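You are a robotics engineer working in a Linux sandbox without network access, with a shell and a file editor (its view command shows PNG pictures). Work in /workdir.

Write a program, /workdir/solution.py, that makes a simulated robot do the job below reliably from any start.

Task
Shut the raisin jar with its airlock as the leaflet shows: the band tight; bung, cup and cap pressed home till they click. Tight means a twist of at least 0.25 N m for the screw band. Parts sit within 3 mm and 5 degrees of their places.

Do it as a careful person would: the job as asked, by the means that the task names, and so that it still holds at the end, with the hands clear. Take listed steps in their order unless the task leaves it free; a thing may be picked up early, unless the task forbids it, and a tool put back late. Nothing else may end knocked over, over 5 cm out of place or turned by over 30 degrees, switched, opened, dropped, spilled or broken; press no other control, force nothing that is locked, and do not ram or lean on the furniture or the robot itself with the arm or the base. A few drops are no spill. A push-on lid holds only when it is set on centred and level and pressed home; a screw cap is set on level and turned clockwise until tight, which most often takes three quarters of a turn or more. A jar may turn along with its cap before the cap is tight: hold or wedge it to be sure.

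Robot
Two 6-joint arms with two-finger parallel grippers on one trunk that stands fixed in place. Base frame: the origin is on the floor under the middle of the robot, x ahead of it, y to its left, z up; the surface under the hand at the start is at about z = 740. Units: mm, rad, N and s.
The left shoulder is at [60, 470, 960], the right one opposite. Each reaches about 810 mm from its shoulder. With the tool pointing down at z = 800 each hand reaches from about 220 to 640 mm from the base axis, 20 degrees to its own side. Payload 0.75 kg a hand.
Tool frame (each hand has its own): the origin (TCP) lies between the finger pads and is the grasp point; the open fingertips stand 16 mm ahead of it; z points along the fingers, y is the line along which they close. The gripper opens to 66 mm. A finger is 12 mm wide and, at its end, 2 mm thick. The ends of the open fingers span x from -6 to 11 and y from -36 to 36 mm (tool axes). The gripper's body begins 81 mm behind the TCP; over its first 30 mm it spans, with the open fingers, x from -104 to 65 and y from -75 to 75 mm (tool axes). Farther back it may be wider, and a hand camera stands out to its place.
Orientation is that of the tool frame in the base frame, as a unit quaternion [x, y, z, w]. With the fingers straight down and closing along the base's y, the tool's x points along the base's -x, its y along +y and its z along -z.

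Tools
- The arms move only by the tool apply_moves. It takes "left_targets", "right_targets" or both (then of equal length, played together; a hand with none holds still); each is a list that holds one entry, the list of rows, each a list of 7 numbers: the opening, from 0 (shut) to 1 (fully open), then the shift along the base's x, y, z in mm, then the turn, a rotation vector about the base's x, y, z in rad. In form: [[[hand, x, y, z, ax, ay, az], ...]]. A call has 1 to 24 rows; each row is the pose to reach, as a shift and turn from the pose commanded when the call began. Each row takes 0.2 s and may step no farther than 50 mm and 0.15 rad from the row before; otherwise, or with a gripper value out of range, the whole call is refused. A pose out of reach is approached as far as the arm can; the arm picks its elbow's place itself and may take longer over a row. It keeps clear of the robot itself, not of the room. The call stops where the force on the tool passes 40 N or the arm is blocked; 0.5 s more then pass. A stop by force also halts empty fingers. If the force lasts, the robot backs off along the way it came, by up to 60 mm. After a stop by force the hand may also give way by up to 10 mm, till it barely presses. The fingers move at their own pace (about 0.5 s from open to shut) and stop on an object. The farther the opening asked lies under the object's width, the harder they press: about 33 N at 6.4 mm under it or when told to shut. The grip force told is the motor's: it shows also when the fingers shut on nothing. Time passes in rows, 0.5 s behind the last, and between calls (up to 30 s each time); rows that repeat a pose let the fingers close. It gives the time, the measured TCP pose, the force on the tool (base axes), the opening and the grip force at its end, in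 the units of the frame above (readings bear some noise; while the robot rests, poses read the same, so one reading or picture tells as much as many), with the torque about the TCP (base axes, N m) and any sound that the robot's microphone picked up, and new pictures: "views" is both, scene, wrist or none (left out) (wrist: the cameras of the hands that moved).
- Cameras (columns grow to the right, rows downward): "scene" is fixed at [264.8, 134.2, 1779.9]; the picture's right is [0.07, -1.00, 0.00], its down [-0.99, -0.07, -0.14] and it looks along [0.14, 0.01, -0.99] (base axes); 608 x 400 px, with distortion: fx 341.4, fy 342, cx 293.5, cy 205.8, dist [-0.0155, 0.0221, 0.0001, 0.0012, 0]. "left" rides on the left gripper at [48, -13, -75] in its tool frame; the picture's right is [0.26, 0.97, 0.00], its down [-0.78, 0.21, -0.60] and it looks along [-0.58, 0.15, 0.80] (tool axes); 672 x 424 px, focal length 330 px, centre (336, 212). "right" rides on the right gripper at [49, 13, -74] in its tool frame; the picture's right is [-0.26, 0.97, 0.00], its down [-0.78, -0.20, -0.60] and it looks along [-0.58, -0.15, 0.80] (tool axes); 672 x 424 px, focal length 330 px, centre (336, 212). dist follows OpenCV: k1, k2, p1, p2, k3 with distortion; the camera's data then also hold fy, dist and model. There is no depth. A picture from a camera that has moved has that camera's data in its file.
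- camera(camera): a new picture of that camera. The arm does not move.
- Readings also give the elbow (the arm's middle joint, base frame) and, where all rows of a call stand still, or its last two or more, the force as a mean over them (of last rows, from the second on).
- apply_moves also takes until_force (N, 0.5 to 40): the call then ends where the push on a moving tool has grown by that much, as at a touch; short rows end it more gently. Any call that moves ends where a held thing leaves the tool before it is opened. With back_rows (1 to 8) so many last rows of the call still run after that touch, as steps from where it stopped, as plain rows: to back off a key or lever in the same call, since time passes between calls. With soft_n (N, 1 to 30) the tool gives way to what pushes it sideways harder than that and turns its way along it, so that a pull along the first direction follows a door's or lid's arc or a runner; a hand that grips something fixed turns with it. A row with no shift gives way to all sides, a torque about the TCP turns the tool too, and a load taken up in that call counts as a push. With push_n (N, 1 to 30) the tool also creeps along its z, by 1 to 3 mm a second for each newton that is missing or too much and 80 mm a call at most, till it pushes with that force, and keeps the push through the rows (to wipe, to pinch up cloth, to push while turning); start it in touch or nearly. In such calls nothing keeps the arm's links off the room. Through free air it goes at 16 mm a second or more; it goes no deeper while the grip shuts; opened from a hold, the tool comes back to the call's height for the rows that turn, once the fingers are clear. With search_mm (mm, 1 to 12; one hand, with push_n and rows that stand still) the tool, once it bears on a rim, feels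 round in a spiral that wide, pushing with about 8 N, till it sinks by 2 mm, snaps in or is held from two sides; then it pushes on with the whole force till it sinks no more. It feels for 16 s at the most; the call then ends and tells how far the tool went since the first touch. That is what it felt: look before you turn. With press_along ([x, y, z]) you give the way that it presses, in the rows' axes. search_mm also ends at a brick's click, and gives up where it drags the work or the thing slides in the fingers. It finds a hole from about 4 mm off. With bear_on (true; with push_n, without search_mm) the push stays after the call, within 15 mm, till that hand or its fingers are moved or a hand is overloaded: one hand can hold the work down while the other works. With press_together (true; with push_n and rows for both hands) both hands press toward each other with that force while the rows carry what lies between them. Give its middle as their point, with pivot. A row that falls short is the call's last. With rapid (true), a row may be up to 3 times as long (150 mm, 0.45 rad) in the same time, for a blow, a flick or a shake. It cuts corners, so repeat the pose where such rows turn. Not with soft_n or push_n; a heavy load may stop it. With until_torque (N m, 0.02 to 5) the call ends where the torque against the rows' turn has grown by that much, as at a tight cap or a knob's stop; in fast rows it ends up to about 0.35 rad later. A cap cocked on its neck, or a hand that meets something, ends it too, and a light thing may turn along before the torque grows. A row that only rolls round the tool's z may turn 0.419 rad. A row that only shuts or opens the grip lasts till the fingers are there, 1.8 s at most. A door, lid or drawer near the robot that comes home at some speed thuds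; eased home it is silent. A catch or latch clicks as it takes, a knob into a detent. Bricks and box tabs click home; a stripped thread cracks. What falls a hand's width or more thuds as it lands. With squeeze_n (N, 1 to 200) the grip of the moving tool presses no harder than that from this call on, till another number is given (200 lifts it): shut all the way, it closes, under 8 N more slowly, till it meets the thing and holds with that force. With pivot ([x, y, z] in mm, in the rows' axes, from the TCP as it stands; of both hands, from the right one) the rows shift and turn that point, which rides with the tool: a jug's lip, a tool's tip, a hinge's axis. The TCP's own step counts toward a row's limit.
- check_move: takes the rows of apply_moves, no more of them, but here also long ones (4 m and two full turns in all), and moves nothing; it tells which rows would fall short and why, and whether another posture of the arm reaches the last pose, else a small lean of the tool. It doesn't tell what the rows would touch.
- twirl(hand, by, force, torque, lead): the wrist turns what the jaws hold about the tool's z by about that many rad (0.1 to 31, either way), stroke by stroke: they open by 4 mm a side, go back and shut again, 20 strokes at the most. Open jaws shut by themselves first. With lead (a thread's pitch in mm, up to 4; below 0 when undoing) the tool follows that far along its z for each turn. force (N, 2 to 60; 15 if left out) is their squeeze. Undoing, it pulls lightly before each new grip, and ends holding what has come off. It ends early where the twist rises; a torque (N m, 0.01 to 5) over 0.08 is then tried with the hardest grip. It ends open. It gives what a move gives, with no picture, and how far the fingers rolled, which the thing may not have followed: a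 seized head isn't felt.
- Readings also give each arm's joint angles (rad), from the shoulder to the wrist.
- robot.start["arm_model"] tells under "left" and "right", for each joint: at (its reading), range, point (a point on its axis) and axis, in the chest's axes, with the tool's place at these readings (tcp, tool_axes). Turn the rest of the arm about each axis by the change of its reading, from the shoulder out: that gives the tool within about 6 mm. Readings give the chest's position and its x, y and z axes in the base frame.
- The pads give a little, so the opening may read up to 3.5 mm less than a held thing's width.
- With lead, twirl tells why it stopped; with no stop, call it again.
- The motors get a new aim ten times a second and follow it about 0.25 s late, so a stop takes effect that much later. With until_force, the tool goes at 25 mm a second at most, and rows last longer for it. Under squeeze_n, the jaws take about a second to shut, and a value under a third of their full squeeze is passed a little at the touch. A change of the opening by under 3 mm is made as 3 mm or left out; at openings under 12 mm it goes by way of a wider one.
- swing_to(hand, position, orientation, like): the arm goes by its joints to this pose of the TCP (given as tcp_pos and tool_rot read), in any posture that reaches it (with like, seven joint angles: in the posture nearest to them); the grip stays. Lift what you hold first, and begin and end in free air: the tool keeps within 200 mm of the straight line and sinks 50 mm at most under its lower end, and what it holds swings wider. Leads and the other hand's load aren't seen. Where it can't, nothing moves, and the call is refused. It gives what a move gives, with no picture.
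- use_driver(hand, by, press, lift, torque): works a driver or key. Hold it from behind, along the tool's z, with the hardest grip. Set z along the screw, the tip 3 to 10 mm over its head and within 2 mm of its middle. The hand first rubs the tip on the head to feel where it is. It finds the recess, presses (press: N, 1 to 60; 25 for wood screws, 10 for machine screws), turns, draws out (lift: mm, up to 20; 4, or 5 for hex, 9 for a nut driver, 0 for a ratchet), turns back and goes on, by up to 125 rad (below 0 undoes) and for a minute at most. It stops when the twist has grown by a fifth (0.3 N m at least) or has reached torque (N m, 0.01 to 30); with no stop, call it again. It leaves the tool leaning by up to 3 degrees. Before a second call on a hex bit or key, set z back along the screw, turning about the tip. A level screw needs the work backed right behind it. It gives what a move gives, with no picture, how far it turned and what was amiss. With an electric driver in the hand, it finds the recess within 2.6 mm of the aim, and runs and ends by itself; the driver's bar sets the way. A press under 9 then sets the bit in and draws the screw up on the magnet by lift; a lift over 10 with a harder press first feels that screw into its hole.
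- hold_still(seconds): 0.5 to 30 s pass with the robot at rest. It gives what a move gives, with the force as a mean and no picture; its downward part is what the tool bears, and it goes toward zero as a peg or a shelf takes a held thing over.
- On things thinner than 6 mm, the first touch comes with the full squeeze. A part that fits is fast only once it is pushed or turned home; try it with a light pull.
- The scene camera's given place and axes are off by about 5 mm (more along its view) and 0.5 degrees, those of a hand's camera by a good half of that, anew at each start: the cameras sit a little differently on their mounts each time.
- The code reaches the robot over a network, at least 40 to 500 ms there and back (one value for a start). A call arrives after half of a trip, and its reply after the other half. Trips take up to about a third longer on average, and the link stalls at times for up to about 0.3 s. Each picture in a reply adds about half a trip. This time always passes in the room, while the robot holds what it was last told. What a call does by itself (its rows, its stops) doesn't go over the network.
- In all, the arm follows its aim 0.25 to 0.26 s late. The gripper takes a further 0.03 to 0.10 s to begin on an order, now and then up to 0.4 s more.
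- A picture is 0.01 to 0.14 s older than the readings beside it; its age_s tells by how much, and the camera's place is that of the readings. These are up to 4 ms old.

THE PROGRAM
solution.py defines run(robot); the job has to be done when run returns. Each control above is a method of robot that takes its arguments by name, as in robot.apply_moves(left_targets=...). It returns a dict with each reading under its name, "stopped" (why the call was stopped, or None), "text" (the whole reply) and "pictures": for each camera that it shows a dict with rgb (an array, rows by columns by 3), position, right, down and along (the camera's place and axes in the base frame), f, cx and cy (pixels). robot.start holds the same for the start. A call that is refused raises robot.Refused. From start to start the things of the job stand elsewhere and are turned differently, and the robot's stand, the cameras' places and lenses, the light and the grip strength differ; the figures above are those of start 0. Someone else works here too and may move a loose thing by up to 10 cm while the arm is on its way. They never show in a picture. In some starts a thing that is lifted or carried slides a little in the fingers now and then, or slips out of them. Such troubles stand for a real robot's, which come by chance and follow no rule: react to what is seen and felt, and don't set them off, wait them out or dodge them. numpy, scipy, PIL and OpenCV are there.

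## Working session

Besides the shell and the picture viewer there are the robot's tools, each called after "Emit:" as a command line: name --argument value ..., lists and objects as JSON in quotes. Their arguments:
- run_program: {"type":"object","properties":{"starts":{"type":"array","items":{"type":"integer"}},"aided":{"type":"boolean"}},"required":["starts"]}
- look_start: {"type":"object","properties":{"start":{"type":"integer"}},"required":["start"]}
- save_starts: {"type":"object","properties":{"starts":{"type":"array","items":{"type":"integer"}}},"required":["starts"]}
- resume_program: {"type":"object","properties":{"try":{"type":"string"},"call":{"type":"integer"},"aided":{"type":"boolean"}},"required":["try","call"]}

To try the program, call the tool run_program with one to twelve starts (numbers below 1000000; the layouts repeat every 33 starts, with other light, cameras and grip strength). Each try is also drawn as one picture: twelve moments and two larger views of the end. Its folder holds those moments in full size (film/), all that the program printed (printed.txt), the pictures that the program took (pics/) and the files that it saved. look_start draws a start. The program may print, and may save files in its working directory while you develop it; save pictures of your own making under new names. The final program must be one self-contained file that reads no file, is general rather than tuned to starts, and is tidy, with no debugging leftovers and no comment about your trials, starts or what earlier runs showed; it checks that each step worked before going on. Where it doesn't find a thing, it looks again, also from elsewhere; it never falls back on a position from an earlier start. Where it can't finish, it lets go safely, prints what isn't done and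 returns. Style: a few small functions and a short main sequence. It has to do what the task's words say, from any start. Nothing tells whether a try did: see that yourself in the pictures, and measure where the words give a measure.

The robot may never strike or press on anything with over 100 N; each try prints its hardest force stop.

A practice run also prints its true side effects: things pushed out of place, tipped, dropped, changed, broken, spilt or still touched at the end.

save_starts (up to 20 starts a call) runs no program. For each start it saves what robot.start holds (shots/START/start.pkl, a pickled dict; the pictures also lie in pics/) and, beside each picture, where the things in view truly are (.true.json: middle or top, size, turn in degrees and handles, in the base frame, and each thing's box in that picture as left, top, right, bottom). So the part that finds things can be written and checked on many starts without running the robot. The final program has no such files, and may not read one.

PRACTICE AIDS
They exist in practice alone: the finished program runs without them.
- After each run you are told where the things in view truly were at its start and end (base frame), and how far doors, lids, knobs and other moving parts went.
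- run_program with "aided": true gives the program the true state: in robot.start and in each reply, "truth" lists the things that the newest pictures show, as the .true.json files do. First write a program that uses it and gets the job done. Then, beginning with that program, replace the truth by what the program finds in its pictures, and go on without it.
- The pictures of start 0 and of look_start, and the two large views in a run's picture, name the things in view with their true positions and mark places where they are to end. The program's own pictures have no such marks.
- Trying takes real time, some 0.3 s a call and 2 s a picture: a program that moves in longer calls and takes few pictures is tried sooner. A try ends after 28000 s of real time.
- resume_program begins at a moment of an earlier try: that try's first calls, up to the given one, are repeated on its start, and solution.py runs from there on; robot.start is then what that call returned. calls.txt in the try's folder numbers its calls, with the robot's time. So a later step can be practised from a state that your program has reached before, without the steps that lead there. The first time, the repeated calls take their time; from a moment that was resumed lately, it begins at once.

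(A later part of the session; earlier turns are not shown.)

View /workdir/tmp/s.png

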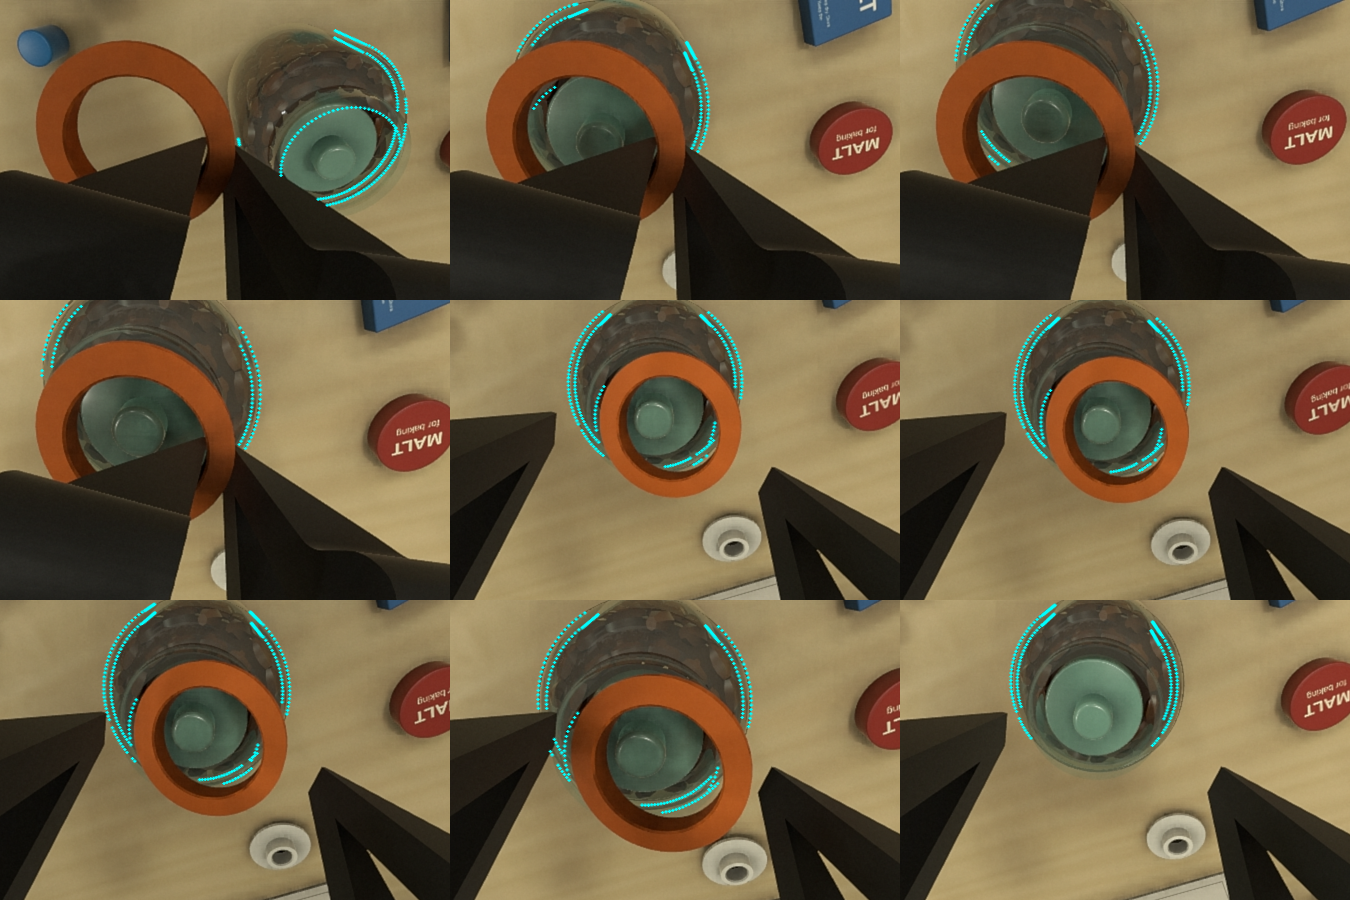

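```bash
cd /workdir; cat src/j_steps.py
```

```text
def blocked(bench, site):
    """The parts that could not be taken in their turn if the jar stood at this site."""
    return {name for i, name in enumerate(ENTER) if name not in bench.mounted and not any(grasps(bench.supposing(list(ENTER)[:i], jar=site), name))}


def jar_site(bench):
    """Where the jar should stand, for a hand to work on it from straight above and get at every part: (place, grasp, parts in the way)."""
    jar, parts = bench.things['jar'].pos, set(bench.loose()) - {'jar'}
    places = np.vstack([jar, table_grid((260, 620), (-320, 320), 20)])
    cost, in_way, near = .012 * np.linalg.norm(places - jar, axis=1) + 3., {}, np.min([distance(s, places) for s in SHOULDER], 0)
    cost += 100 * ((bench.room(places, PARTS) < 55) | (near > 530)) + .015 * abs(near - 480)
    for name in parts:
        at, radius = centre(name, bench.things[name]), PARTS[name].radius
        in_way[name] = (from_line(at, jar, places) < radius + 52) | (np.linalg.norm(places - at, axis=1) < radius + 66)
        lean = np.min([np.maximum(distance(s, places) - 540, distance(s, at) - 585) for s in SHOULDER], 0)
        cost += in_way[name] * (100 if name == 'block' else 2.5) + (name != 'block') * np.clip(lean / 100, 0, 2) ** 2 / 2
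        in_way[name][0] = False
    cost[0] = 0 if near[0] < 555 else 100
    holds, fixed, best = list(kinds(grasps(bench, 'jar'))), {n for n in parts - {'block'} if not any(grasps(bench, n))}, (100,)
    for i in np.argsort(cost)[:40]:
        if cost[i] >= best[0]:
            break
        grasp = hold_for(bench, 'jar', places[i], holds)
        lane = {name for name in parts if in_way[name][i]}
        if (grasp or i == 0) and not lane & fixed:
            stuck = blocked(bench, places[i]) - lane
            best = min(best, (cost[i] + 2.5 * len(stuck) + 15 * len(stuck & fixed), i, grasp, sorted(lane | stuck - fixed)))
    if len(best) == 1:
        raise Setback('the jar cannot be brought into reach')
    return places[best[1]], best[2] if best[1] else None, best[3]


def bring_jar(bench):
    """Move the jar and the parts round it, as far as need be."""
    site, grasp, in_way = jar_site(bench)
    if in_way:
        set_aside(bench, in_way[0], site)
    elif grasp:
        slide(bench, 'jar', grasp, site)
    else:
        bench.site = site


AT_FIRST = [((14, 14, 7), .04), ((22, 22, 14), .05)]


def see_held(hand, view, slack):
    """The held part's pose. It can slide and turn between the fingers, by about `slack` mm or more."""
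    name, held = hand.held
    bounds = [((s, .25 * s + .6, s), (.02 + .005 * s, .015 + .014 * s, .025)) for s in (1, 4, 9) if s >= slack]
    pose = fit_wider(view, part_shape(name), hand.world(held), bounds, max(.3, .8 * held.quality), hand.rot)
    if pose.quality < .13:
        raise Setback(f'the {name} has shifted in the fingers')
    hand.held, view.solids = (name, hand.local(pose)), [(PARTS[name].tubes, pose)]
    return pose


def see_jar(view, mounted, guess, bounds=AT_FIRST):
    """The jar's pose. Its glass shows so faintly that the weight is the better guide, as long as that is all there is on it."""
    if mounted != ['weight']:
        return fit_wider(view, jar_shape(mounted), guess, bounds, .3)
    weight = fit_wider(view, part_shape('weight'), moved_up(guess, PARTS['weight'].seat), bounds, .3)
    return fit(view, jar_shape(mounted), moved_up(weight, -PARTS['weight'].seat), 1.5, .015)._replace(quality=weight.quality)


def see_both(bench, hand, *guesses, first=False):
    """The held part and the jar by it, from one picture."""
    view, bounds = hand.look(), [((8, 8, 6), .02) if 'seal' in bench.mounted else ((12, 12, 9), .03)]
    pose = see_held(hand, view, 4 if first else 1)
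    jar = max((see_jar(view, bench.mounted, guess, AT_FIRST if first else bounds) for guess in guesses), key=lambda jar: jar.quality)
    if jar.quality < (.19 if first else .14):
        raise Setback('the jar is not where it was')
    return pose, jar


def beside(bench, hand, R):
    """Hold the part beside the jar's mouth, in line with its axis, and see where the jar stands."""
    name, top, jar = hand.held[0], top_of(bench.mounted), bench.things['jar']
    for look, clear in enumerate((28, 14, 14)):
        held = hand.held[1]
        R = between(R @ held.axis, jar.axis) @ R
        asides = [-30 * unit(R[:, 2] * [1, 1, 0])] if name == 'cup' else [R[:, 1] * (aside * hand.mirror + held.pos[1]) for aside in (52, -52)]
        target = max(jar.pos + (top + clear) * jar.axis + asides, key=lambda target: min(.42, ik(hand.side, target - R @ held.pos, R)[2]))
        if look:
            hand.settle(target - R @ held.pos, R, 2, 1)
        else:
            p, R = hand.told(target - R @ held.pos, R)
            carry(bench, hand, p, R)
            jar = hand.expect(jar)
        pose, jar = see_both(bench, hand, jar, first=not look)
        hand.learn(jar, bench.things['jar'], 115, 5, .008)
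        if np.linalg.norm(np.cross(pose.axis, jar.axis)) < .022:
            break
    return jar, R


ENTER = dict(weight=92, seal=112, disc=115, band=112, bung=127, cup=132, bell=189, cap=200)
PLAY = dict(weight=12, seal=16, disc=12, band=9, bung=5, cup=6, bell=8, cap=4)


def insert(bench, hand, R):
    """Bring the held part over the jar, line it up by sight and lower it into its seat."""
    name, above, snaps = hand.held[0], top_of(bench.mounted) + 8, bench.heard('snap')
    jar, R = beside(bench, hand, R)
    unhidden = jar
    for attempt in range(12):
        aside = rz(2.4 * attempt)[:, 0] * .55 * max(0, attempt - 1) ** .5
        for look in range(4):
            R = between(R @ hand.held[1].axis, jar.axis) @ R
            hand.settle(jar.pos + above * jar.axis + aside - R @ hand.held[1].pos, R, .7, 3)
            pose, jar = see_both(bench, hand, jar, unhidden)
            error = jar.pos + ENTER[name] * jar.axis + aside - pose.pos
            if np.linalg.norm(np.cross(error, jar.axis)) < 1:
                break
        hand.advance(error - jar.axis * (name != 'bell') * 7)
        if bench.heard('snap') > snaps:
            return
        pose, jar = see_both(bench, hand, jar, unhidden)
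        if (pose.pos - jar.pos) @ jar.axis - ENTER[name] < PLAY[name] and off_axis(pose, jar) < 7:
            return
        hand.shift(hand.up * 25)
    raise Setback(f'the {name} does not go in')


def press(hand, aim, start, forces):
    """Push straight down from where the tool stood free with this aim, with these forces in turn, and let up again.
    The later pushes rock a little, so that a part which leans can right itself."""
    (p, R), steer = aim, np.zeros(3)
    for i, force in enumerate(forces):
        sunk = hand.up * ((hand.pos - start) @ hand.up)
        steer += (start + sunk - hand.pos) / 2
        hand.follow([hand.pressing(p + sunk + steer + 4 * (i > 4) * rz(2.4 * i)[:, 0], R, -force * hand.up)], step=2.5)
    hand.follow([(p + hand.up * ((hand.pos - start) @ hand.up + 7), R)], step=5)


def way_to_jar(bench, name):
    """A grasp by which a part can be taken and stood upright on the jar, and the tool's turn there; or None."""
    seat, posts = bench.things['jar'].pos + UP * (ENTER[name] + 15 * (name == 'weight')), bench.posts('jar')
    for grasp in kinds(grasp for grasp in grasps(bench, name) if failures(bench, grasp.hand, grasp.rot) < 2):
        if grasp.grip is not BY_STEM and grasp.held.axis[0] > dict(seal=-.45, cup=.82, bell=-.3, cap=-.3).get(name, -.55):
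            upright, far = between(grasp.rot @ grasp.held.axis, UP) @ grasp.rot, seat + 12 * rz(bearing(grasp.hand.side, seat))[:, 0]
            R = best_spin(grasp.hand, grasp.held, upright, far, grasp.grip.release, posts + [*(far - seat)[:2], 0, 0], 50)
            if R is not None:
                return grasp, R


def put_on(bench, hand, R):
    name = hand.held[0]
    insert(bench, hand, R)
    if name == 'band':
        press(hand, hand.aim, hand.pos, [10])
    let_go(hand)
    bench.mounted.append(name)


def mount(bench, name):
    """Take a part from the table and put it in its place on the jar."""
    way = not fallen(name, bench.things[name]) and way_to_jar(bench, name)
    if not way:
        return set_aside(bench, name, bench.things['jar'].pos)
    pick(bench, name, way[0])
    put_on(bench, way[0].hand, way[1])


def look_down(bench, name, roll=0.):
    """See the jar's topmost part from straight above, the fingers open: the part's pose and the tool's turn."""
    hand, part, known = bench.screwer, PARTS[name], bench.things['jar']
    over, R = raised(hand.side, *hand.told(known.pos + (top_of(bench.mounted) + 46) * UP, tool_rot(bearing(hand.side, known.pos)) @ rz(roll)))
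    hand.jaws(JAWS)
    if np.linalg.norm(hand.pos - over) > 60:
        travel(hand, over, R, bench.posts())
    hand.follow(sweep(hand.side, hand.aim, (over + UP * 15, R)))
    hand.settle(over, R, 3, 1)
    view, jar, bounds = bench.look(hand), hand.expect(known), [((14, 14, 7), .06), ((12, 12, 5), .16), ((22, 22, 10), .05)]
    if name in ('weight', 'cup', 'bell', 'cap'):
        jar, bounds = see_jar(view, bench.mounted, jar), [(2, .02), (5, .08)]
    pose = fit_wider(view, part_shape(name), Pose(jar.pos + part.seat * jar.axis, jar.axis), bounds, .44 if name in ('seal', 'disc', 'cap') else .33)
    if pose.quality < .2 or not shows(view, name, pose):
        bench.doubt(name)
        raise Setback(f'the {name} is not to be seen on the jar')
    bench.things['jar'] = Pose(centre(name, hand.expect(pose, -1)))
    return pose, R


def see_seated(bench, name):
    """Make sure that a part which only has to lie in its place does so."""
    look_down(bench, name)
    return True


def reseat(bench, name, pose, R):
    """Lift a part that lies askew on the jar by its high side, and put it in again."""
    hand, grip = bench.screwer, GRIPS[name]
    pose, R = look_down(bench, name, max(np.linspace(-2.6, 2.6, 14), key=lambda roll: hand.mirror * (R @ rz(roll))[:, 1] @ (pose.axis - hand.up)))
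    hand.jaws(grip.opening)
    take(bench, name, Grasp(hand, grip, R, None), pose, R, 20 * hand.up)
    bench.mounted.remove(name)
    put_on(bench, hand, R)


def on_the_rim(hand, seal, known):
    """Whether the seal lies so far off the jar's mouth that the open fingers would not go round both."""
    view = hand.look()
    view.solids = [(PARTS['seal'].tubes, seal)]
    guesses = hand.expect(known), Pose(seal.pos - PARTS['seal'].seat * hand.up, hand.up)
    jar = max((see_jar(view, ['weight'], guess) for guess in guesses), key=lambda jar: jar.quality)
    return jar.quality > .22 and off_axis(seal, jar) > 7.5


def true_up(bench, name):
    """Centre the seal or the disc by shutting the fingers round it and the jar's neck, which is as wide, from two sides."""
    hand, known = bench.screwer, bench.things['jar']
    pose, R = look_down(bench, name)
    for _ in range(0 if name == 'seal' and on_the_rim(hand, pose, known) else 2):
        reach_for(bench, hand, name, Grip(110 - PARTS[name].seat, point=(0, 0, 14)), pose, R, 26 * hand.up)
        for roll in (0, 1.57):
            hand.follow([(hand.aim[0], R @ rz(roll))])
            hand.jaws(0, squeeze_n=12)
            hand.jaws(JAWS)
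        hand.shift(hand.up * 45)
        pose, R = look_down(bench, name)
        if np.linalg.norm(np.cross(pose.axis, hand.up)) < .045:
            return True
    reseat(bench, name, pose, R)


def stroke(hand):
    """Turn the gripped band clockwise, pressing the jar on the table: how far it went, and whether it is tight."""
    (p, R), start = hand.aim, hand.pos
    p1, R1 = hand.pressing(p, R, -21 * hand.up)
    hand.follow([(p1, R1)], step=3)
    for turned in np.arange(1, 10) * .6:
        hand.follow([(p1 - hand.up * .6 * turned, R1 @ rz(turned))])
        sunk, twist = (start - hand.pos) @ hand.up, hand.twist
        if twist > .42 or sunk > 10:
            break
    hand.follow([(p + hand.up * (7 - sunk), R @ rz(turned - .03))], step=5)
    return turned, twist > .42 and sunk < 13


def screw(bench, name):
    """Turn the band till it is tight, and still is when gripped anew."""
    hand = bench.screwer
    for attempt in range(14):
        band, R = look_down(bench, name, -2.7 + .1 * (attempt % 3))
        hand.learn(band, bench.things['jar'], 0, 1000, .008)
        reach_for(bench, hand, name, GRIPS[name]._replace(height=12), band, between(-R[:, 2], hand.up) @ R, 24 * hand.up)
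        shut_on(hand, name, GRIPS[name])
        turned, tight = stroke(hand)
        hand.jaws(JAWS)
        hand.shift(hand.up * 55)
        if tight and turned < 1:
            return True
    raise Setback('the band does not get tight')


def press_home(bench, name):
    """Press the topmost part down with the fingertips till it and those under it have clicked, and no more: that can pop one out."""
    hand, top = bench.screwer, PARTS[name].tubes[-1][3]
    pose, R = look_down(bench, name)
    if bench.clicked:
        return True
    hand.jaws(dict(bung=14, cup=16, cap=18)[name], squeeze_n=200)
    reach_for(bench, hand, name, Grip(top + 4, point=(2.6, 0, 16)), pose, R, 6 * hand.up)
    aim, start = hand.aim, hand.pos
    if not (lower(hand, 19) or bench.clicked):
        bench.doubt(name)
        raise Setback(f'the {name} is not to be felt on the jar')
    press(hand, aim, start, (force for force in [8, 13, 18, 22] + [25] * 7 if not bench.clicked))
    hand.shift(hand.up * 40)
    if not bench.clicked:
        raise Setback(f'the {name} has not clicked home')
    return True


def look_around(bench, names):
    """Look for things with the hands' cameras, from two places each."""
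    for hand in bench.hands:
        for x, heading in ((300, .5), (470, 1.4)):
            travel(hand, np.array([x, -230. * hand.mirror, 1010]), tool_rot(heading * hand.mirror), bench.posts())
            for width in 0, JAWS:
                hand.jaws(width)
                view = bench.look(hand)
                for name in names:
                    known, pose = bench.things[name], bench.seek(view, name, .7)
                    if pose.quality > known.quality:
                        bench.things[name] = known._replace(quality=pose.quality) if known.quality > .25 and apart(name, known, pose) < 40 else pose
        bench.park()
    bench.lost = set()


def found(bench, name):
    if lost := bench.lost | ({name} if bench.things[name].quality < .25 else set()):
        look_around(bench, lost)
    return bench.things[name].quality > .17 / (1 + bench.doubted.count(name))


def clear_away(bench):
    """Put back what a setback has left in a hand, and take the hands out of the way."""
    for hand in bench.hands:
        if hand.held and not holds(hand, hand.grasp.grip):
            name, held = hand.held
            hand.held, bench.things[name] = None, resting(name, centre(name, hand.expect(hand.world(held), -1)), UP)
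            bench.upset.add(name)
            if name != 'jar' and np.linalg.norm(centre(name, bench.things[name]) - bench.things['jar'].pos) < 35:
                bench.mounted.append(name)
        elif hand.held and hand.held[0] in ('jar', 'block'):
            lower(hand, 50)
            let_go(hand)
        elif hand.held:
            put_down(bench, hand, hand.grasp.rot, bench.things[hand.held[0]].pos)
        if not hand.opening:
            hand.jaws(hand.width + 10)
        if hand.pos[2] < TABLE + 50:
            hand.shift(-30 * hand.rot[:, 2])
    bench.park()
    return True


def get_ready(bench):
    """Check the hands' cameras, take the arms out of the scene camera's way, and find the things."""
    eye = np.array(bench.robot.start['pictures']['scene']['position'])
    for hand in bench.hands:
        for roll in (0, .4, -.4):
            hand.swing(hand.rest[0], hand.rest[1] @ rz(roll))
            if hand.calibrate():
                break
        rests = [hand.aside(*way) for way in ((.35, 256), (.75, 256), (1.15, 256), (1.55, 256), (1.2, 560), (1.55, 560), (1.9, 440))]
        hand.rest = rests[np.argmin([hiding(hand.side, *rest, eye) + .004 * i for i, rest in enumerate(rests)])]
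    bench.park()
    bench.survey()
    if unsure := [name for name in PARTS if bench.things[name].quality < (.25 if name in ('jar', 'band') else .48)]:
        look_around(bench, unsure)
    return True


FINISH = dict(weight=see_seated, seal=true_up, disc=true_up, band=screw, bung=press_home, cup=press_home, bell=see_seated, cap=press_home)


def work_on(bench, name):
    """Look at the table and do the next thing that this part needs. True when it is on the jar and fast."""
    clear_away(bench)
    bench.survey()
    if not found(bench, 'jar'):
        raise Setback('the jar is not to be found')
    if name in bench.mounted:
        return FINISH[name](bench, name)
    if 'band' not in bench.mounted and (bench.site is None or np.linalg.norm(bench.site - bench.things['jar'].pos) > 30):
        bring_jar(bench)
    elif found(bench, name):
        mount(bench, name)
    else:
        bench.mounted.append(name)
        raise Setback(f'the {name} is not on the table')
    bench.tried, bench.daring = [], 0


def persist(step, bench, *names):
    """Repeat a step till it is done, or has gone wrong too often."""
    setbacks = 0
    for _ in range(24):
        try:
            if step(bench, *names):
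                return True
        except (Setback, bench.robot.Refused) as why:
            print(why)
            setbacks += 1
            if setbacks > 7:
                break
    return False


def run(robot):
    bench, undone = Bench(robot), list(FINISH)
    persist(get_ready, bench)
    while undone and persist(work_on, bench, undone[0]):
        undone.pop(0)
    persist(clear_away, bench)
    if undone:
        print('Not done:', ', '.join(undone))
```

```bash
cd /workdir; ls runs | tail -20; ls; cat ed.py; cat build.sh; wc -l src/*.py
```

```text
051_start1038
051_start1039
051_start1040
052_start1038
053_start1038
054_start1038
055_start1038
056_start1038
057_start1041
057_start1042
057_start1043
057_start1044
057_start1045
057_start1046
057_start1047
057_start1048
057_start1049
057_start1050
057_start1051
057_start1052
__pycache__
ba.py
ba2.py
ba3.py
be.py
build.sh
c1.py
c2.py
c3.py
c4.py
c5.py
c6.py
dry.py
dry.sh
ed.py
ev.py
ex1.py
ex2.py
ex3.py
ex4.py
ex5.py
fing.py
fing2.py
harness.py
kin.py
lay.py
lg.sh
lib.py
lib0.py
off.py
old
pic.py
pics
raw.py
refit.py
refits.py
replay.py
rg.sh
runs
sheet.py
shots
show.py
sm.py
solution.py
src
st.sh
start0
sv.py
t1.py
t10.py
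t12.py
t13.py
t14.py
t15.py
t16.py
t2.py
t3.py
t4.py
t5.py
t6.py
t7.py
t8.py
t9.py
tmp
tp.py
vis.py
def sub(p,a,b):
    p='src/'+p if not p.endswith('harness.py') else p; s=open(p).read(); assert a in s,(p,a); open(p,'w').write(s.replace(a,b))
def cut(p,a,b,new):
    p='src/'+p if not p.endswith('harness.py') else p; s=open(p).read(); i=s.index(a); j=s.index(b,i) if b else len(s); open(p,'w').write(s[:i]+new+s[j:])
#!/bin/bash
# build.sh final | dev | resume RUN CALL
cd /workdir; cat src/[a-z]_*.py > tmp/clean.py; cp tmp/clean.py solution.py
[ "$1" = final ] && exit
[ -f src/zz.py ] && cat src/zz.py >> solution.py
R=None; [ "$1" = resume ] && R="('$2', $3)"
cat >> solution.py <<F


import sys; sys.path.insert(0, '/workdir')
import harness
_run = run
def run(robot): harness.drive(globals(), _run, robot, $R)
F
  166 src/a_motion.py
   39 src/b_parts.py
   53 src/c_view.py
   57 src/d_find.py
  131 src/e_fit.py
   79 src/f_hand.py
   77 src/g_plan.py
  177 src/h_bench.py
  314 src/i_grasp.py
  382 src/j_steps.py
 1475 total
```

```bash
cd /workdir; cat src/i_grasp.py; cat src/b_parts.py
```

```text
Grip = namedtuple('Grip', 'height width opening release squeeze point floor', defaults=(0, 0, 0, 0, (2, 0, 14), None))
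GRIPS = {'jar': Grip(111, 53.3, 66, 66, 200), 'weight': Grip(16, 14.6, 40, 24, 20), 'seal': Grip(4.5, 7.6, 24, 15, 15, (2, -22.5, 14)),
         'disc': Grip(15, 24.9, 46, 40, 20), 'band': Grip(10, 60.2, 66, 66, 200, (0, 0, 14)), 'bung': Grip(16, 22.5, 46, 40, 10),
         'cup': Grip(48, 30, 54, 46, 15, (2, 0, 9), -16), 'bell': Grip(24, 18.5, 40, 26, 15), 'cap': Grip(6, 37, 60, 54, 15),
         'block': Grip(13, 47.5, 66, 60, 20)}
BY_RIM = {**GRIPS, 'weight': Grip(5.5, 40.8, 60, 60, 20), 'seal': GRIPS['seal']._replace(width=5.3), 'disc': Grip(7.6, 53, 66, 66, 20),
          'bell': GRIPS['bell']._replace(height=15)}
BY_MOUTH, BY_STEM = GRIPS['cup']._replace(height=66), Grip(10, 10, 26, 26, 15, (2.6, 0, 11), -16)
Grasp = namedtuple('Grasp', 'hand grip rot held')
SPINS = np.radians(np.arange(0, 360, 15))


def shape_of(bench, name):
    return jar_shape(bench.mounted) if name == 'jar' else part_shape(name)


def grip_point(hand, grip):
    return grip.point * np.array([1, -hand.mirror, 1])


def grip_at(hand, grip, pose, R, up=UP):
    """Where the TCP has to be to grip a part so. Leaning fingers reach farther round a standing part; by a lying one they stay off the table."""
    p = pose.pos + grip.height * pose.axis - R @ grip_point(hand, grip)
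    if grip.floor is None:
        lean = R[:, 2] - (R[:, 2] @ pose.axis) * pose.axis
        return p + 7 * lean + 4.5 * np.linalg.norm(lean) * pose.axis
    tips = np.array([(x, y * (grip.opening / 2 + 2.6), 16) for x in (-2.2, 7.5) for y in (-1, 1)]) @ R.T + p
    return p + up * max(0, grip.floor + 3 - ((tips - pose.pos) @ up).min())


def squared(hand, grip, pose):
    """The pose, in the tool's frame, that a part takes when the fingers shut on it."""
    gripped, axis = pose.pos + grip.height * pose.axis, unit(pose.axis * [1, 0, 1])
    gripped[1] = grip_point(hand, grip)[1]
    return Pose(gripped - grip.height * axis, axis)


def hover_at(hand, grip, pose, R):
    """Where the TCP has to be for the camera to have a good view of a part."""
    return pose.pos + (grip.height - 5) * pose.axis - R @ (grip_point(hand, grip) + [-8, 0, 52])


def tool_turns(name, pose):
    """The grips and turns of the tool that could take a part: (how awkward, grip, turn)."""
    tilts = np.radians([0, 8, 16, 24, 32, 39, 45, 50, 55, -8, -16, -24])
    if fallen(name, pose):
        grip = BY_RIM[name]._replace(release=BY_RIM[name].opening, floor=TABLE - pose.pos[2])
        spins = SPINS if pose.axis[2] < -.95 else heading_of(pose.axis) + np.array([0, np.pi])
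        return [(abs(tilt), grip, tool_rot(spin, tilt)) for tilt in (*tilts, -.55, -.68) for spin in spins]
    if name != 'cup':
        return [(6 * abs(tilt) * (1 + (tilt < 0)), GRIPS[name], tool_rot(spin, tilt)) for tilt in tilts for spin in SPINS]
    heading, turns = heading_of(pose.axis), []
    for R in (tool_rot(heading + flip + skew, tilt) for tilt in tilts for flip in (0, np.pi) for skew in (0, -.26, .26)):
        lean, skew = R[:, 2] @ pose.axis, R[:, 1] @ pose.axis
        for roll in np.arange(-6, 7) * .15:
            awkward, rolled = 4 * abs(lean) + 5 * max(0, lean) + 4 * abs(roll) + 10 * abs(skew), turn(roll * pose.axis) @ R
            if abs(roll) < .5:
                turns += [(awkward + 30 * roll ** 2 + extra, grip, rolled) for extra, grip in ((0, GRIPS['cup']), (4, BY_MOUTH))]
            if lean > -.15:
                turns.append((awkward + 6, BY_STEM, rolled))
    return turns


def failures(bench, hand, R):
    return sum(np.trace(grasp.rot.T @ R) > 2.85 for grasp in bench.tried if grasp.hand is hand)


def grasps(bench, name):
    """The ways to take a part off the table, the easiest first, and those that have failed later. The most daring plan takes it to be nearer."""
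    pose, posts, queue = bench.things[name], bench.posts(name), []
    for awkward, grip, R in tool_turns(name, pose):
        for hand in bench.hands:
            if distance(hand.side, pose.pos + grip.height * pose.axis - (HAND + 10) * R[:, 2]) < 630:
                heappush(queue, (awkward + .008 * distance(hand.side, bench.things['jar'].pos), len(queue), Grasp(hand, grip, R, None)))
    while queue:
        cost, i, (hand, grip, R, held) = heappop(queue)
        if held:
            yield Grasp(hand, grip, R, held)
            continue
        p, by = grip_at(hand, grip, pose, R), -10 * (bench.daring > 1) * rz(bearing(hand.side, pose.pos))[:, 0]
        near, failed = posts + [*by[:2], 0, 0], failures(bench, hand, R)
        cost += pose_cost(hand.side, p + by, R, grip.opening, near, least=9 if name == 'cup' and not bench.daring else 3)
        cost += sum(g.grip == grip for g in bench.tried if g.hand is hand) + (np.inf if failed > 1 and fallen(name, pose) else 2.5 * failed)
        if cost < np.inf and (cost := cost + pose_cost(hand.side, hover_at(hand, grip, pose, R) + by, R, grip.opening, near, 15) / 2) < np.inf:
            heappush(queue, (cost, i, Grasp(hand, grip, R, squared(hand, grip, Pose(R.T @ (pose.pos - p), R.T @ pose.axis)))))


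def kinds(grasps):
    """The first grasp of each kind: by one hand, with one grip and one lean."""
    seen = set()
    for grasp in grasps:
        kind = grasp.hand.side, grasp.grip, *grasp.held.axis.round(1)
        if kind not in seen:
            seen.add(kind)
            yield grasp


def best_spin(hand, held, R, target, width, posts, above=30):
    """The tool's best turn about the vertical for bringing the held part to the target, or None."""
    turns = [rz(spin) @ R for spin in SPINS]
    costs = [pose_cost(hand.side, target - R @ held.pos, R, width, posts, above) for R in turns]
    return turns[np.argmin(costs)] if min(costs) < np.inf else None


def may_lie(name, known, upset):
    """The poses in which a part may lie at its known place. If it has been upset, a flat one may also lean on another."""
    tilt, heading = tilt_of(known.axis), heading_of(known.axis)
    ways = [(tilt, heading)]
    if name == 'cup':
        ways = [(tilt, heading + flip + off) for flip in (0, np.pi) for off in (-.2, 0, .2)]
    elif upset:
        ways += [(np.radians(tilt), heading) for tilt in RESTS[name] for heading in (SPINS if tilt % 180 else [0])]
        ways += [(tilt, heading) for tilt, every in ((.18, 4), (.37, 2)) for heading in SPINS[::every] if name in FLAT]
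    return [touching(name, centre(name, known), *way) for way in ways]


def right_way(view, name, pose):
    """The pose of the cap or the bell, whose ends look alike, but that the open one shows dark within its rim."""
    _, radius, low, high = PARTS[name].tubes[0]
    facing, turned = pose.axis @ unit(view.eye - pose.pos), Pose(pose.pos + (low + high) * pose.axis, -pose.axis, pose.quality)
    rim, inside = (view.at(view.log, view.project(ring(pose, radius - wall, high if facing > 0 else low))) for wall in (1.5, 5.5))
    return turned if abs(facing) > .2 and (np.median(rim - inside) > .15) == (facing > 0) else pose


def sight(bench, hand, name):
    """The part's pose as the hand's camera sees it near its known place."""
    view, known, shape = bench.look(hand), bench.things[name], shape_of(bench, name)
    for off, upset in ((13, 13, 6), name in bench.upset or len(bench.tried) > 2), ((22, 22, 11), False), ((16, 16, 7), bench.stirred_at(name)):
        guesses = may_lie(name, known, upset)
        poses = [fit(view, shape, hand.expect(guess), off, [.055 if name in FLAT else .03] * 2 + [.06]) for guess in guesses]
        odds = [1 if guess.axis @ known.axis > (.9 if name == 'cup' else .99) else .85 for guess in guesses]
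        pose = poses[np.argmax([(pose.quality - .05) * len(outline(view, shape, pose)[0]) for pose in poses] * np.array(odds))]
        if pose.quality > .3:
            break
    if pose.quality < .22 or pose.axis @ known.axis < .9 and not shows(view, name, pose):
        bench.misses[name].append(centre(name, known))
        bench.things[name], bench.lost = known._replace(quality=1), {name} if len(bench.misses[name]) > 1 else set()
        raise Setback(f'the {name} is not where it seemed to be')
    if name in ('bell', 'cap'):
        pose = right_way(view, name, pose)
    true = hand.expect(pose, -1)
    if (lies := resting(name, centre(name, true), true.axis)).axis @ known.axis < .9:
        bench.things[name] = lies._replace(quality=2)
        raise Setback(f'the {name} lies another way')
    stands = true.axis[2] > .985 and name not in bench.upset
    hand.learn(pose, known, middle(name), 4 if stands else 10, .008 if stands and name in FLAT else .5)
    return pose


def check(hand, name, shape, pose, off):
    """See a thing again that was seen a moment ago."""
    pose = fit(hand.look(), shape, pose, off, .02)
    if pose.quality < .16:
        raise Setback(f'the {name} is no longer there')
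    return pose


def reach_for(bench, hand, name, grip, pose, R, back):
    """Bring the open fingers round the part from so far back, and give its pose as last seen."""
    shape = shape_of(bench, name)
    for _ in range(3):
        hand.settle(grip_at(hand, grip, pose, R, hand.up) + back, R, 1.2, 2)
        pose = check(hand, name, shape, pose, 4)
        error = grip_at(hand, grip, pose, hand.rot, hand.up) - hand.pos
        if np.linalg.norm(np.cross(error, unit(back))) < 1.8:
            break
    left = hand.advance(error, 6)
    if left > 2.5 and hand.advance(left * unit(error) + 3 * hand.up, 6) > 2.5:
        raise Setback(f'the fingers met something by the {name}')
    return check(hand, name, shape, pose, 1.5)


def holds(hand, grip):
    return abs(hand.width - grip.width) < (5.2 if grip is BY_STEM else 4)


def shut_on(hand, name, grip):
    hand.jaws(0, squeeze_n=grip.squeeze)
    if not holds(hand, grip):
        hand.jaws(grip.opening)
        raise Setback(f'the fingers missed the {name}')


def take(bench, name, grasp, pose, R, back):
    hand, grip = grasp.hand, grasp.grip
    pose = hand.local(reach_for(bench, hand, name, grip, pose, R, back))
    shut_on(hand, name, grip)
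    hand.held, hand.grasp = (name, squared(hand, grip, pose)), grasp


def pick(bench, name, grasp):
    """Take hold of a part that is on the table."""
    hand, grip, known = grasp.hand, grasp.grip, bench.things[name]
    hand.jaws(grip.opening)
    over, R = raised(hand.side, *hand.told(hover_at(hand, grip, known, grasp.rot), grasp.rot), most=.16)
    travel(hand, over, R, bench.posts())
    hand.settle(over, R, 3, 1)
    bench.tried.append(grasp)
    pose = sight(bench, hand, name)
    level = between(UP, hand.up)
    axis = pose.axis if grip.floor is not None or pose.axis @ hand.up < .985 else hand.up
    R = between(level @ known.axis, axis) @ level @ grasp.rot
    R = raised(hand.side, grip_at(hand, grip, pose, R, hand.up), R, most=.16)[1]
    take(bench, name, grasp, pose, R, axis * (24 if name == 'band' else 13) if grip.floor is None else -26 * R[:, 2])


def lower(hand, depth):
    """Go straight down by so much, or till the hand meets something. Gives whether it did."""
    return hand.advance(-hand.up * depth) > 0


def let_go(hand):
    hand.jaws(hand.grasp.grip.release)
    hand.held = None
    hand.shift(hand.up * 60)


def carry(bench, hand, p, R):
    """Lift the held part and take the tool to this pose."""
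    name = hand.held[0]
    hand.shift(hand.up * 45)
    travel(hand, p, R, bench.posts(name))
    hand.settle(p, R, 3, 1)
    if not holds(hand, hand.grasp.grip):
        raise Setback(f'the {name} slipped out of the fingers')


def handy_places(bench, name, site):
    """Free places for a part, clear of the jar's way to its site and in easy reach from there, the handiest first."""
    places, side = table_grid((200, 640), (-400, 400), 20), min(SHOULDER, key=lambda side: distance(side, site))
    radius, way = PARTS[name].radius, np.linalg.norm(places - centre(name, bench.things[name]), axis=1)
    room, lane = bench.room(places, [name]) - radius, from_line(places, bench.things['jar'].pos, site) - radius
    cost = way + 4 * np.maximum(distance(side, places) - 550, 0) + 10 * np.maximum(35 - room, 0) + 5 * np.maximum(115 - lane, 0)
    if fallen(name, bench.things[name]):
        cost += 10 * np.maximum(70 - room, 0) + 5 * np.maximum(400 - places[:, 0], 0)
    good = (room > 15) & (lane > 75) & (way > 50) & (distance(side, places) > 280)
    return places[good][np.argsort(cost[good])]


def landing(bench, name, grasp, places, tilt):
    """The first of the places where a part held so can be put down with this tilt: (the tool's turn, the part's position) or None."""
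    lean = np.arctan2(grasp.held.axis[0], -grasp.held.axis[2])
    lean, posts = np.copysign(tilt, lean) - lean, bench.posts(name)
    held = Pose(grasp.held.pos + middle(name) * grasp.held.axis)
    for place in places[distance(grasp.hand.side, places) < 580 + 200 * abs(np.sin(lean))][:40 * (-.75 < lean < 1)]:
        pose = touching(name, place, tilt, 0)
        place = pose.pos + middle(name) * pose.axis
        R = best_spin(grasp.hand, held, tool_rot(0, lean), place, grasp.grip.release, posts)
        if R is not None:
            return R, place - middle(name) * R @ grasp.held.axis


def put_down(bench, hand, R, target):
    """Set the held part on the table, with the tool turned so."""
    name, held = hand.held
    pose = Pose(target, R @ held.axis)
    carry(bench, hand, *hand.told(target + 25 * UP - R @ held.pos, R))
    lower(hand, 50)
    bench.things[name] = resting(name, centre(name, pose), pose.axis)._replace(quality=2)
    let_go(hand)


def slide(bench, name, grasp, place):
    """Move a thing to a place without turning it."""
    hand, way = grasp.hand, place - bench.things[name].pos
    pick(bench, name, grasp)
    for by in hand.up * 38, between(UP, hand.up) @ way, hand.up * -15:
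        hand.shift(by, 8)
    lower(hand, 50)
    bench.things[name] = Pose(place)
    let_go(hand)


def hold_for(bench, name, place, holds):
    """The first of these grasps by which a thing can be slid to the place, or None."""
    return next((g for g in holds if pose_cost(g.hand.side, place - g.rot @ g.held.pos, g.rot, JAWS, bench.posts(name)) < np.inf), None)


def make_way(bench, name, site):
    """Move what keeps the hands from a part, or else plan more daringly. The block may only go a little way, and only once."""
    for other in set(bench.loose()) - {name, 'jar', 'block'}:
        if any(grasps(bench.supposing(bench.mounted, **{other: np.zeros(3)}), name)) and any(grasps(bench, other)):
            return set_aside(bench, other, site)
    places, holds = bench.things['block'].pos + circle(38, n=8), list(kinds(grasps(bench, 'block')))
    places = [] if bench.nudged else [place for place in places[bench.room(places, ['block']) > 32] if hold_for(bench, 'block', place, holds)]
    gains = [len(list(grasps(bench.supposing(bench.mounted, block=place), name))) for place in places]
    if any(gains):
        place = places[np.argmax(gains)]
        slide(bench, 'block', hold_for(bench, 'block', place, holds), place)
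        bench.nudged = True
    elif bench.daring < 2:
        bench.daring += 1
        set_aside(bench, name, site)
    else:
        bench.things[name] = bench.things[name]._replace(quality=min(1, bench.things[name].quality))
        raise Setback(f'the {name} cannot be reached')


def set_aside(bench, name, site):
    """Move a part to a handy place. One that has fallen over is turned upright, or as far that way as can be in one go."""
    places, holds, tilts = handy_places(bench, name, site), grasps(bench, name), [tilt_of(bench.things[name].axis)]
    if not any(grasps(bench, name)):
        return make_way(bench, name, site)
    if fallen(name, bench.things[name]):
        tilts = [tilt for tilt in (0, .25, .5, .8, 1.05, 1.3, 1.42, 1.57) if tilt < tilts[0] - .8] + tilts
        holds = sorted(holds, key=lambda grasp: grasp.held.axis[0] < 0)
    for tilt in tilts:
        for grasp in kinds(holds):
            if way := landing(bench, name, grasp, places, tilt):
                pick(bench, name, grasp)
                return put_down(bench, grasp.hand, *way)
    raise Setback(f'there is no place for the {name}')


Pose = namedtuple('Pose', 'pos axis quality', defaults=(UP, 0.))
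Shape = namedtuple('Shape', 'tubes rings domes', defaults=([], []))
Part = namedtuple('Part', 'radius height colour patches tubes seat gloss', defaults=([], 0., .25))
PARTS = {
    'jar': Part(40, 100, (-.64, .02, .09), [(28, 80), (30, 40)]),
    'weight': Part(21, 23, (-.12, -.32, .12), [(8, 11), (16, 10)], [(0, 20.8, .5, 10.4), (0, 7.8, 11, 22.5)], 92),
    'seal': Part(27, 9, (-.29, .41, -.3), [(23, 8)], [(19.4, 22.1, .7, 6), (19.1, 26.7, 6, 9.3)], 112),
    'disc': Part(27, 14, (.18, -.08, .16), [(17, 9), (23, 8)], [(8.6, 18.5, .6, 6), (8, 26.9, 6.1, 9.1), (9.1, 13, 9.2, 21.1)], 115),
    'band': Part(31, 21, (-.3, .06, -.36), [(25.5, 20), (27, 12)], [(28, 30.4, -.3, 18), (19.8, 30.1, 17.8, 21)], 106.5, .42),
    'bung': Part(13, 19, (-.87, -.07, .17), [(8, 15), (5, 8)], [(4.3, 7.7, 1.2, 10.5), (5.5, 12.9, 10.7, 19.3)], 126.5),
    'cup': Part(44, 28, (.04, -.125, .2), [(9, 16)], [(0, 4.1, 1.2, 15), (0, 7.4, 15, 22), (0, 15.9, 28.2, 50.1), (13.4, 15.9, 51, 76)], 131),
    'bell': Part(10, 30, (-.28, -.66, .55), [(5, 24), (5, 10)], [(0, 9.6, .4, 29.5)], 173),
    'cap': Part(19.5, 12, (-.5, .78, .13), [(6, 11), (14, 9)], [(0, 19.2, .3, 11.8)], 198.5),
    'block': Part(24, 20, (-.5, .16, -.05), [(10, 20), (19, 12)], [(4.1, 23.9, .4, 20)])}
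RESTS = dict(weight=(0, 90, 138, 180), seal=(0, 180), disc=(0, 140, 180), band=(0, 90, 180), bung=(0, 62, 180), cup=(90,),
             bell=(0, 90, 180), cap=(0, 90, 180), jar=(0,), block=(0,))
FLAT = 'weight', 'seal', 'disc', 'band', 'cap', 'block', 'jar'
GLASS = [[(40.3, 40), (40.4, 84), (38, 90.5), (34.2, 98.3)], [(37.4, 40), (37.6, 83), (31, 96.5)]]


def moved_up(pose, by):
    return Pose(pose.pos + by * pose.axis, pose.axis)


def off_axis(pose, other):
    return np.linalg.norm(np.cross(pose.pos - other.pos, other.axis))


def part_shape(name):
    return Shape(PARTS[name].tubes)


def jar_shape(mounted):
    """The jar with the parts that are on it."""
    tubes = [(ri, ro, lo + PARTS[n].seat, hi + PARTS[n].seat) for n in mounted if n not in ('weight', 'bell') for ri, ro, lo, hi in PARTS[n].tubes]
    mouth, raisins = [(23.2, 118, 1.9)], [(12.9, 92, np.pi), (15.8, 91.5, np.pi)]
    return Shape(tubes, [] if tubes else mouth if mounted else mouth + raisins, GLASS)
```

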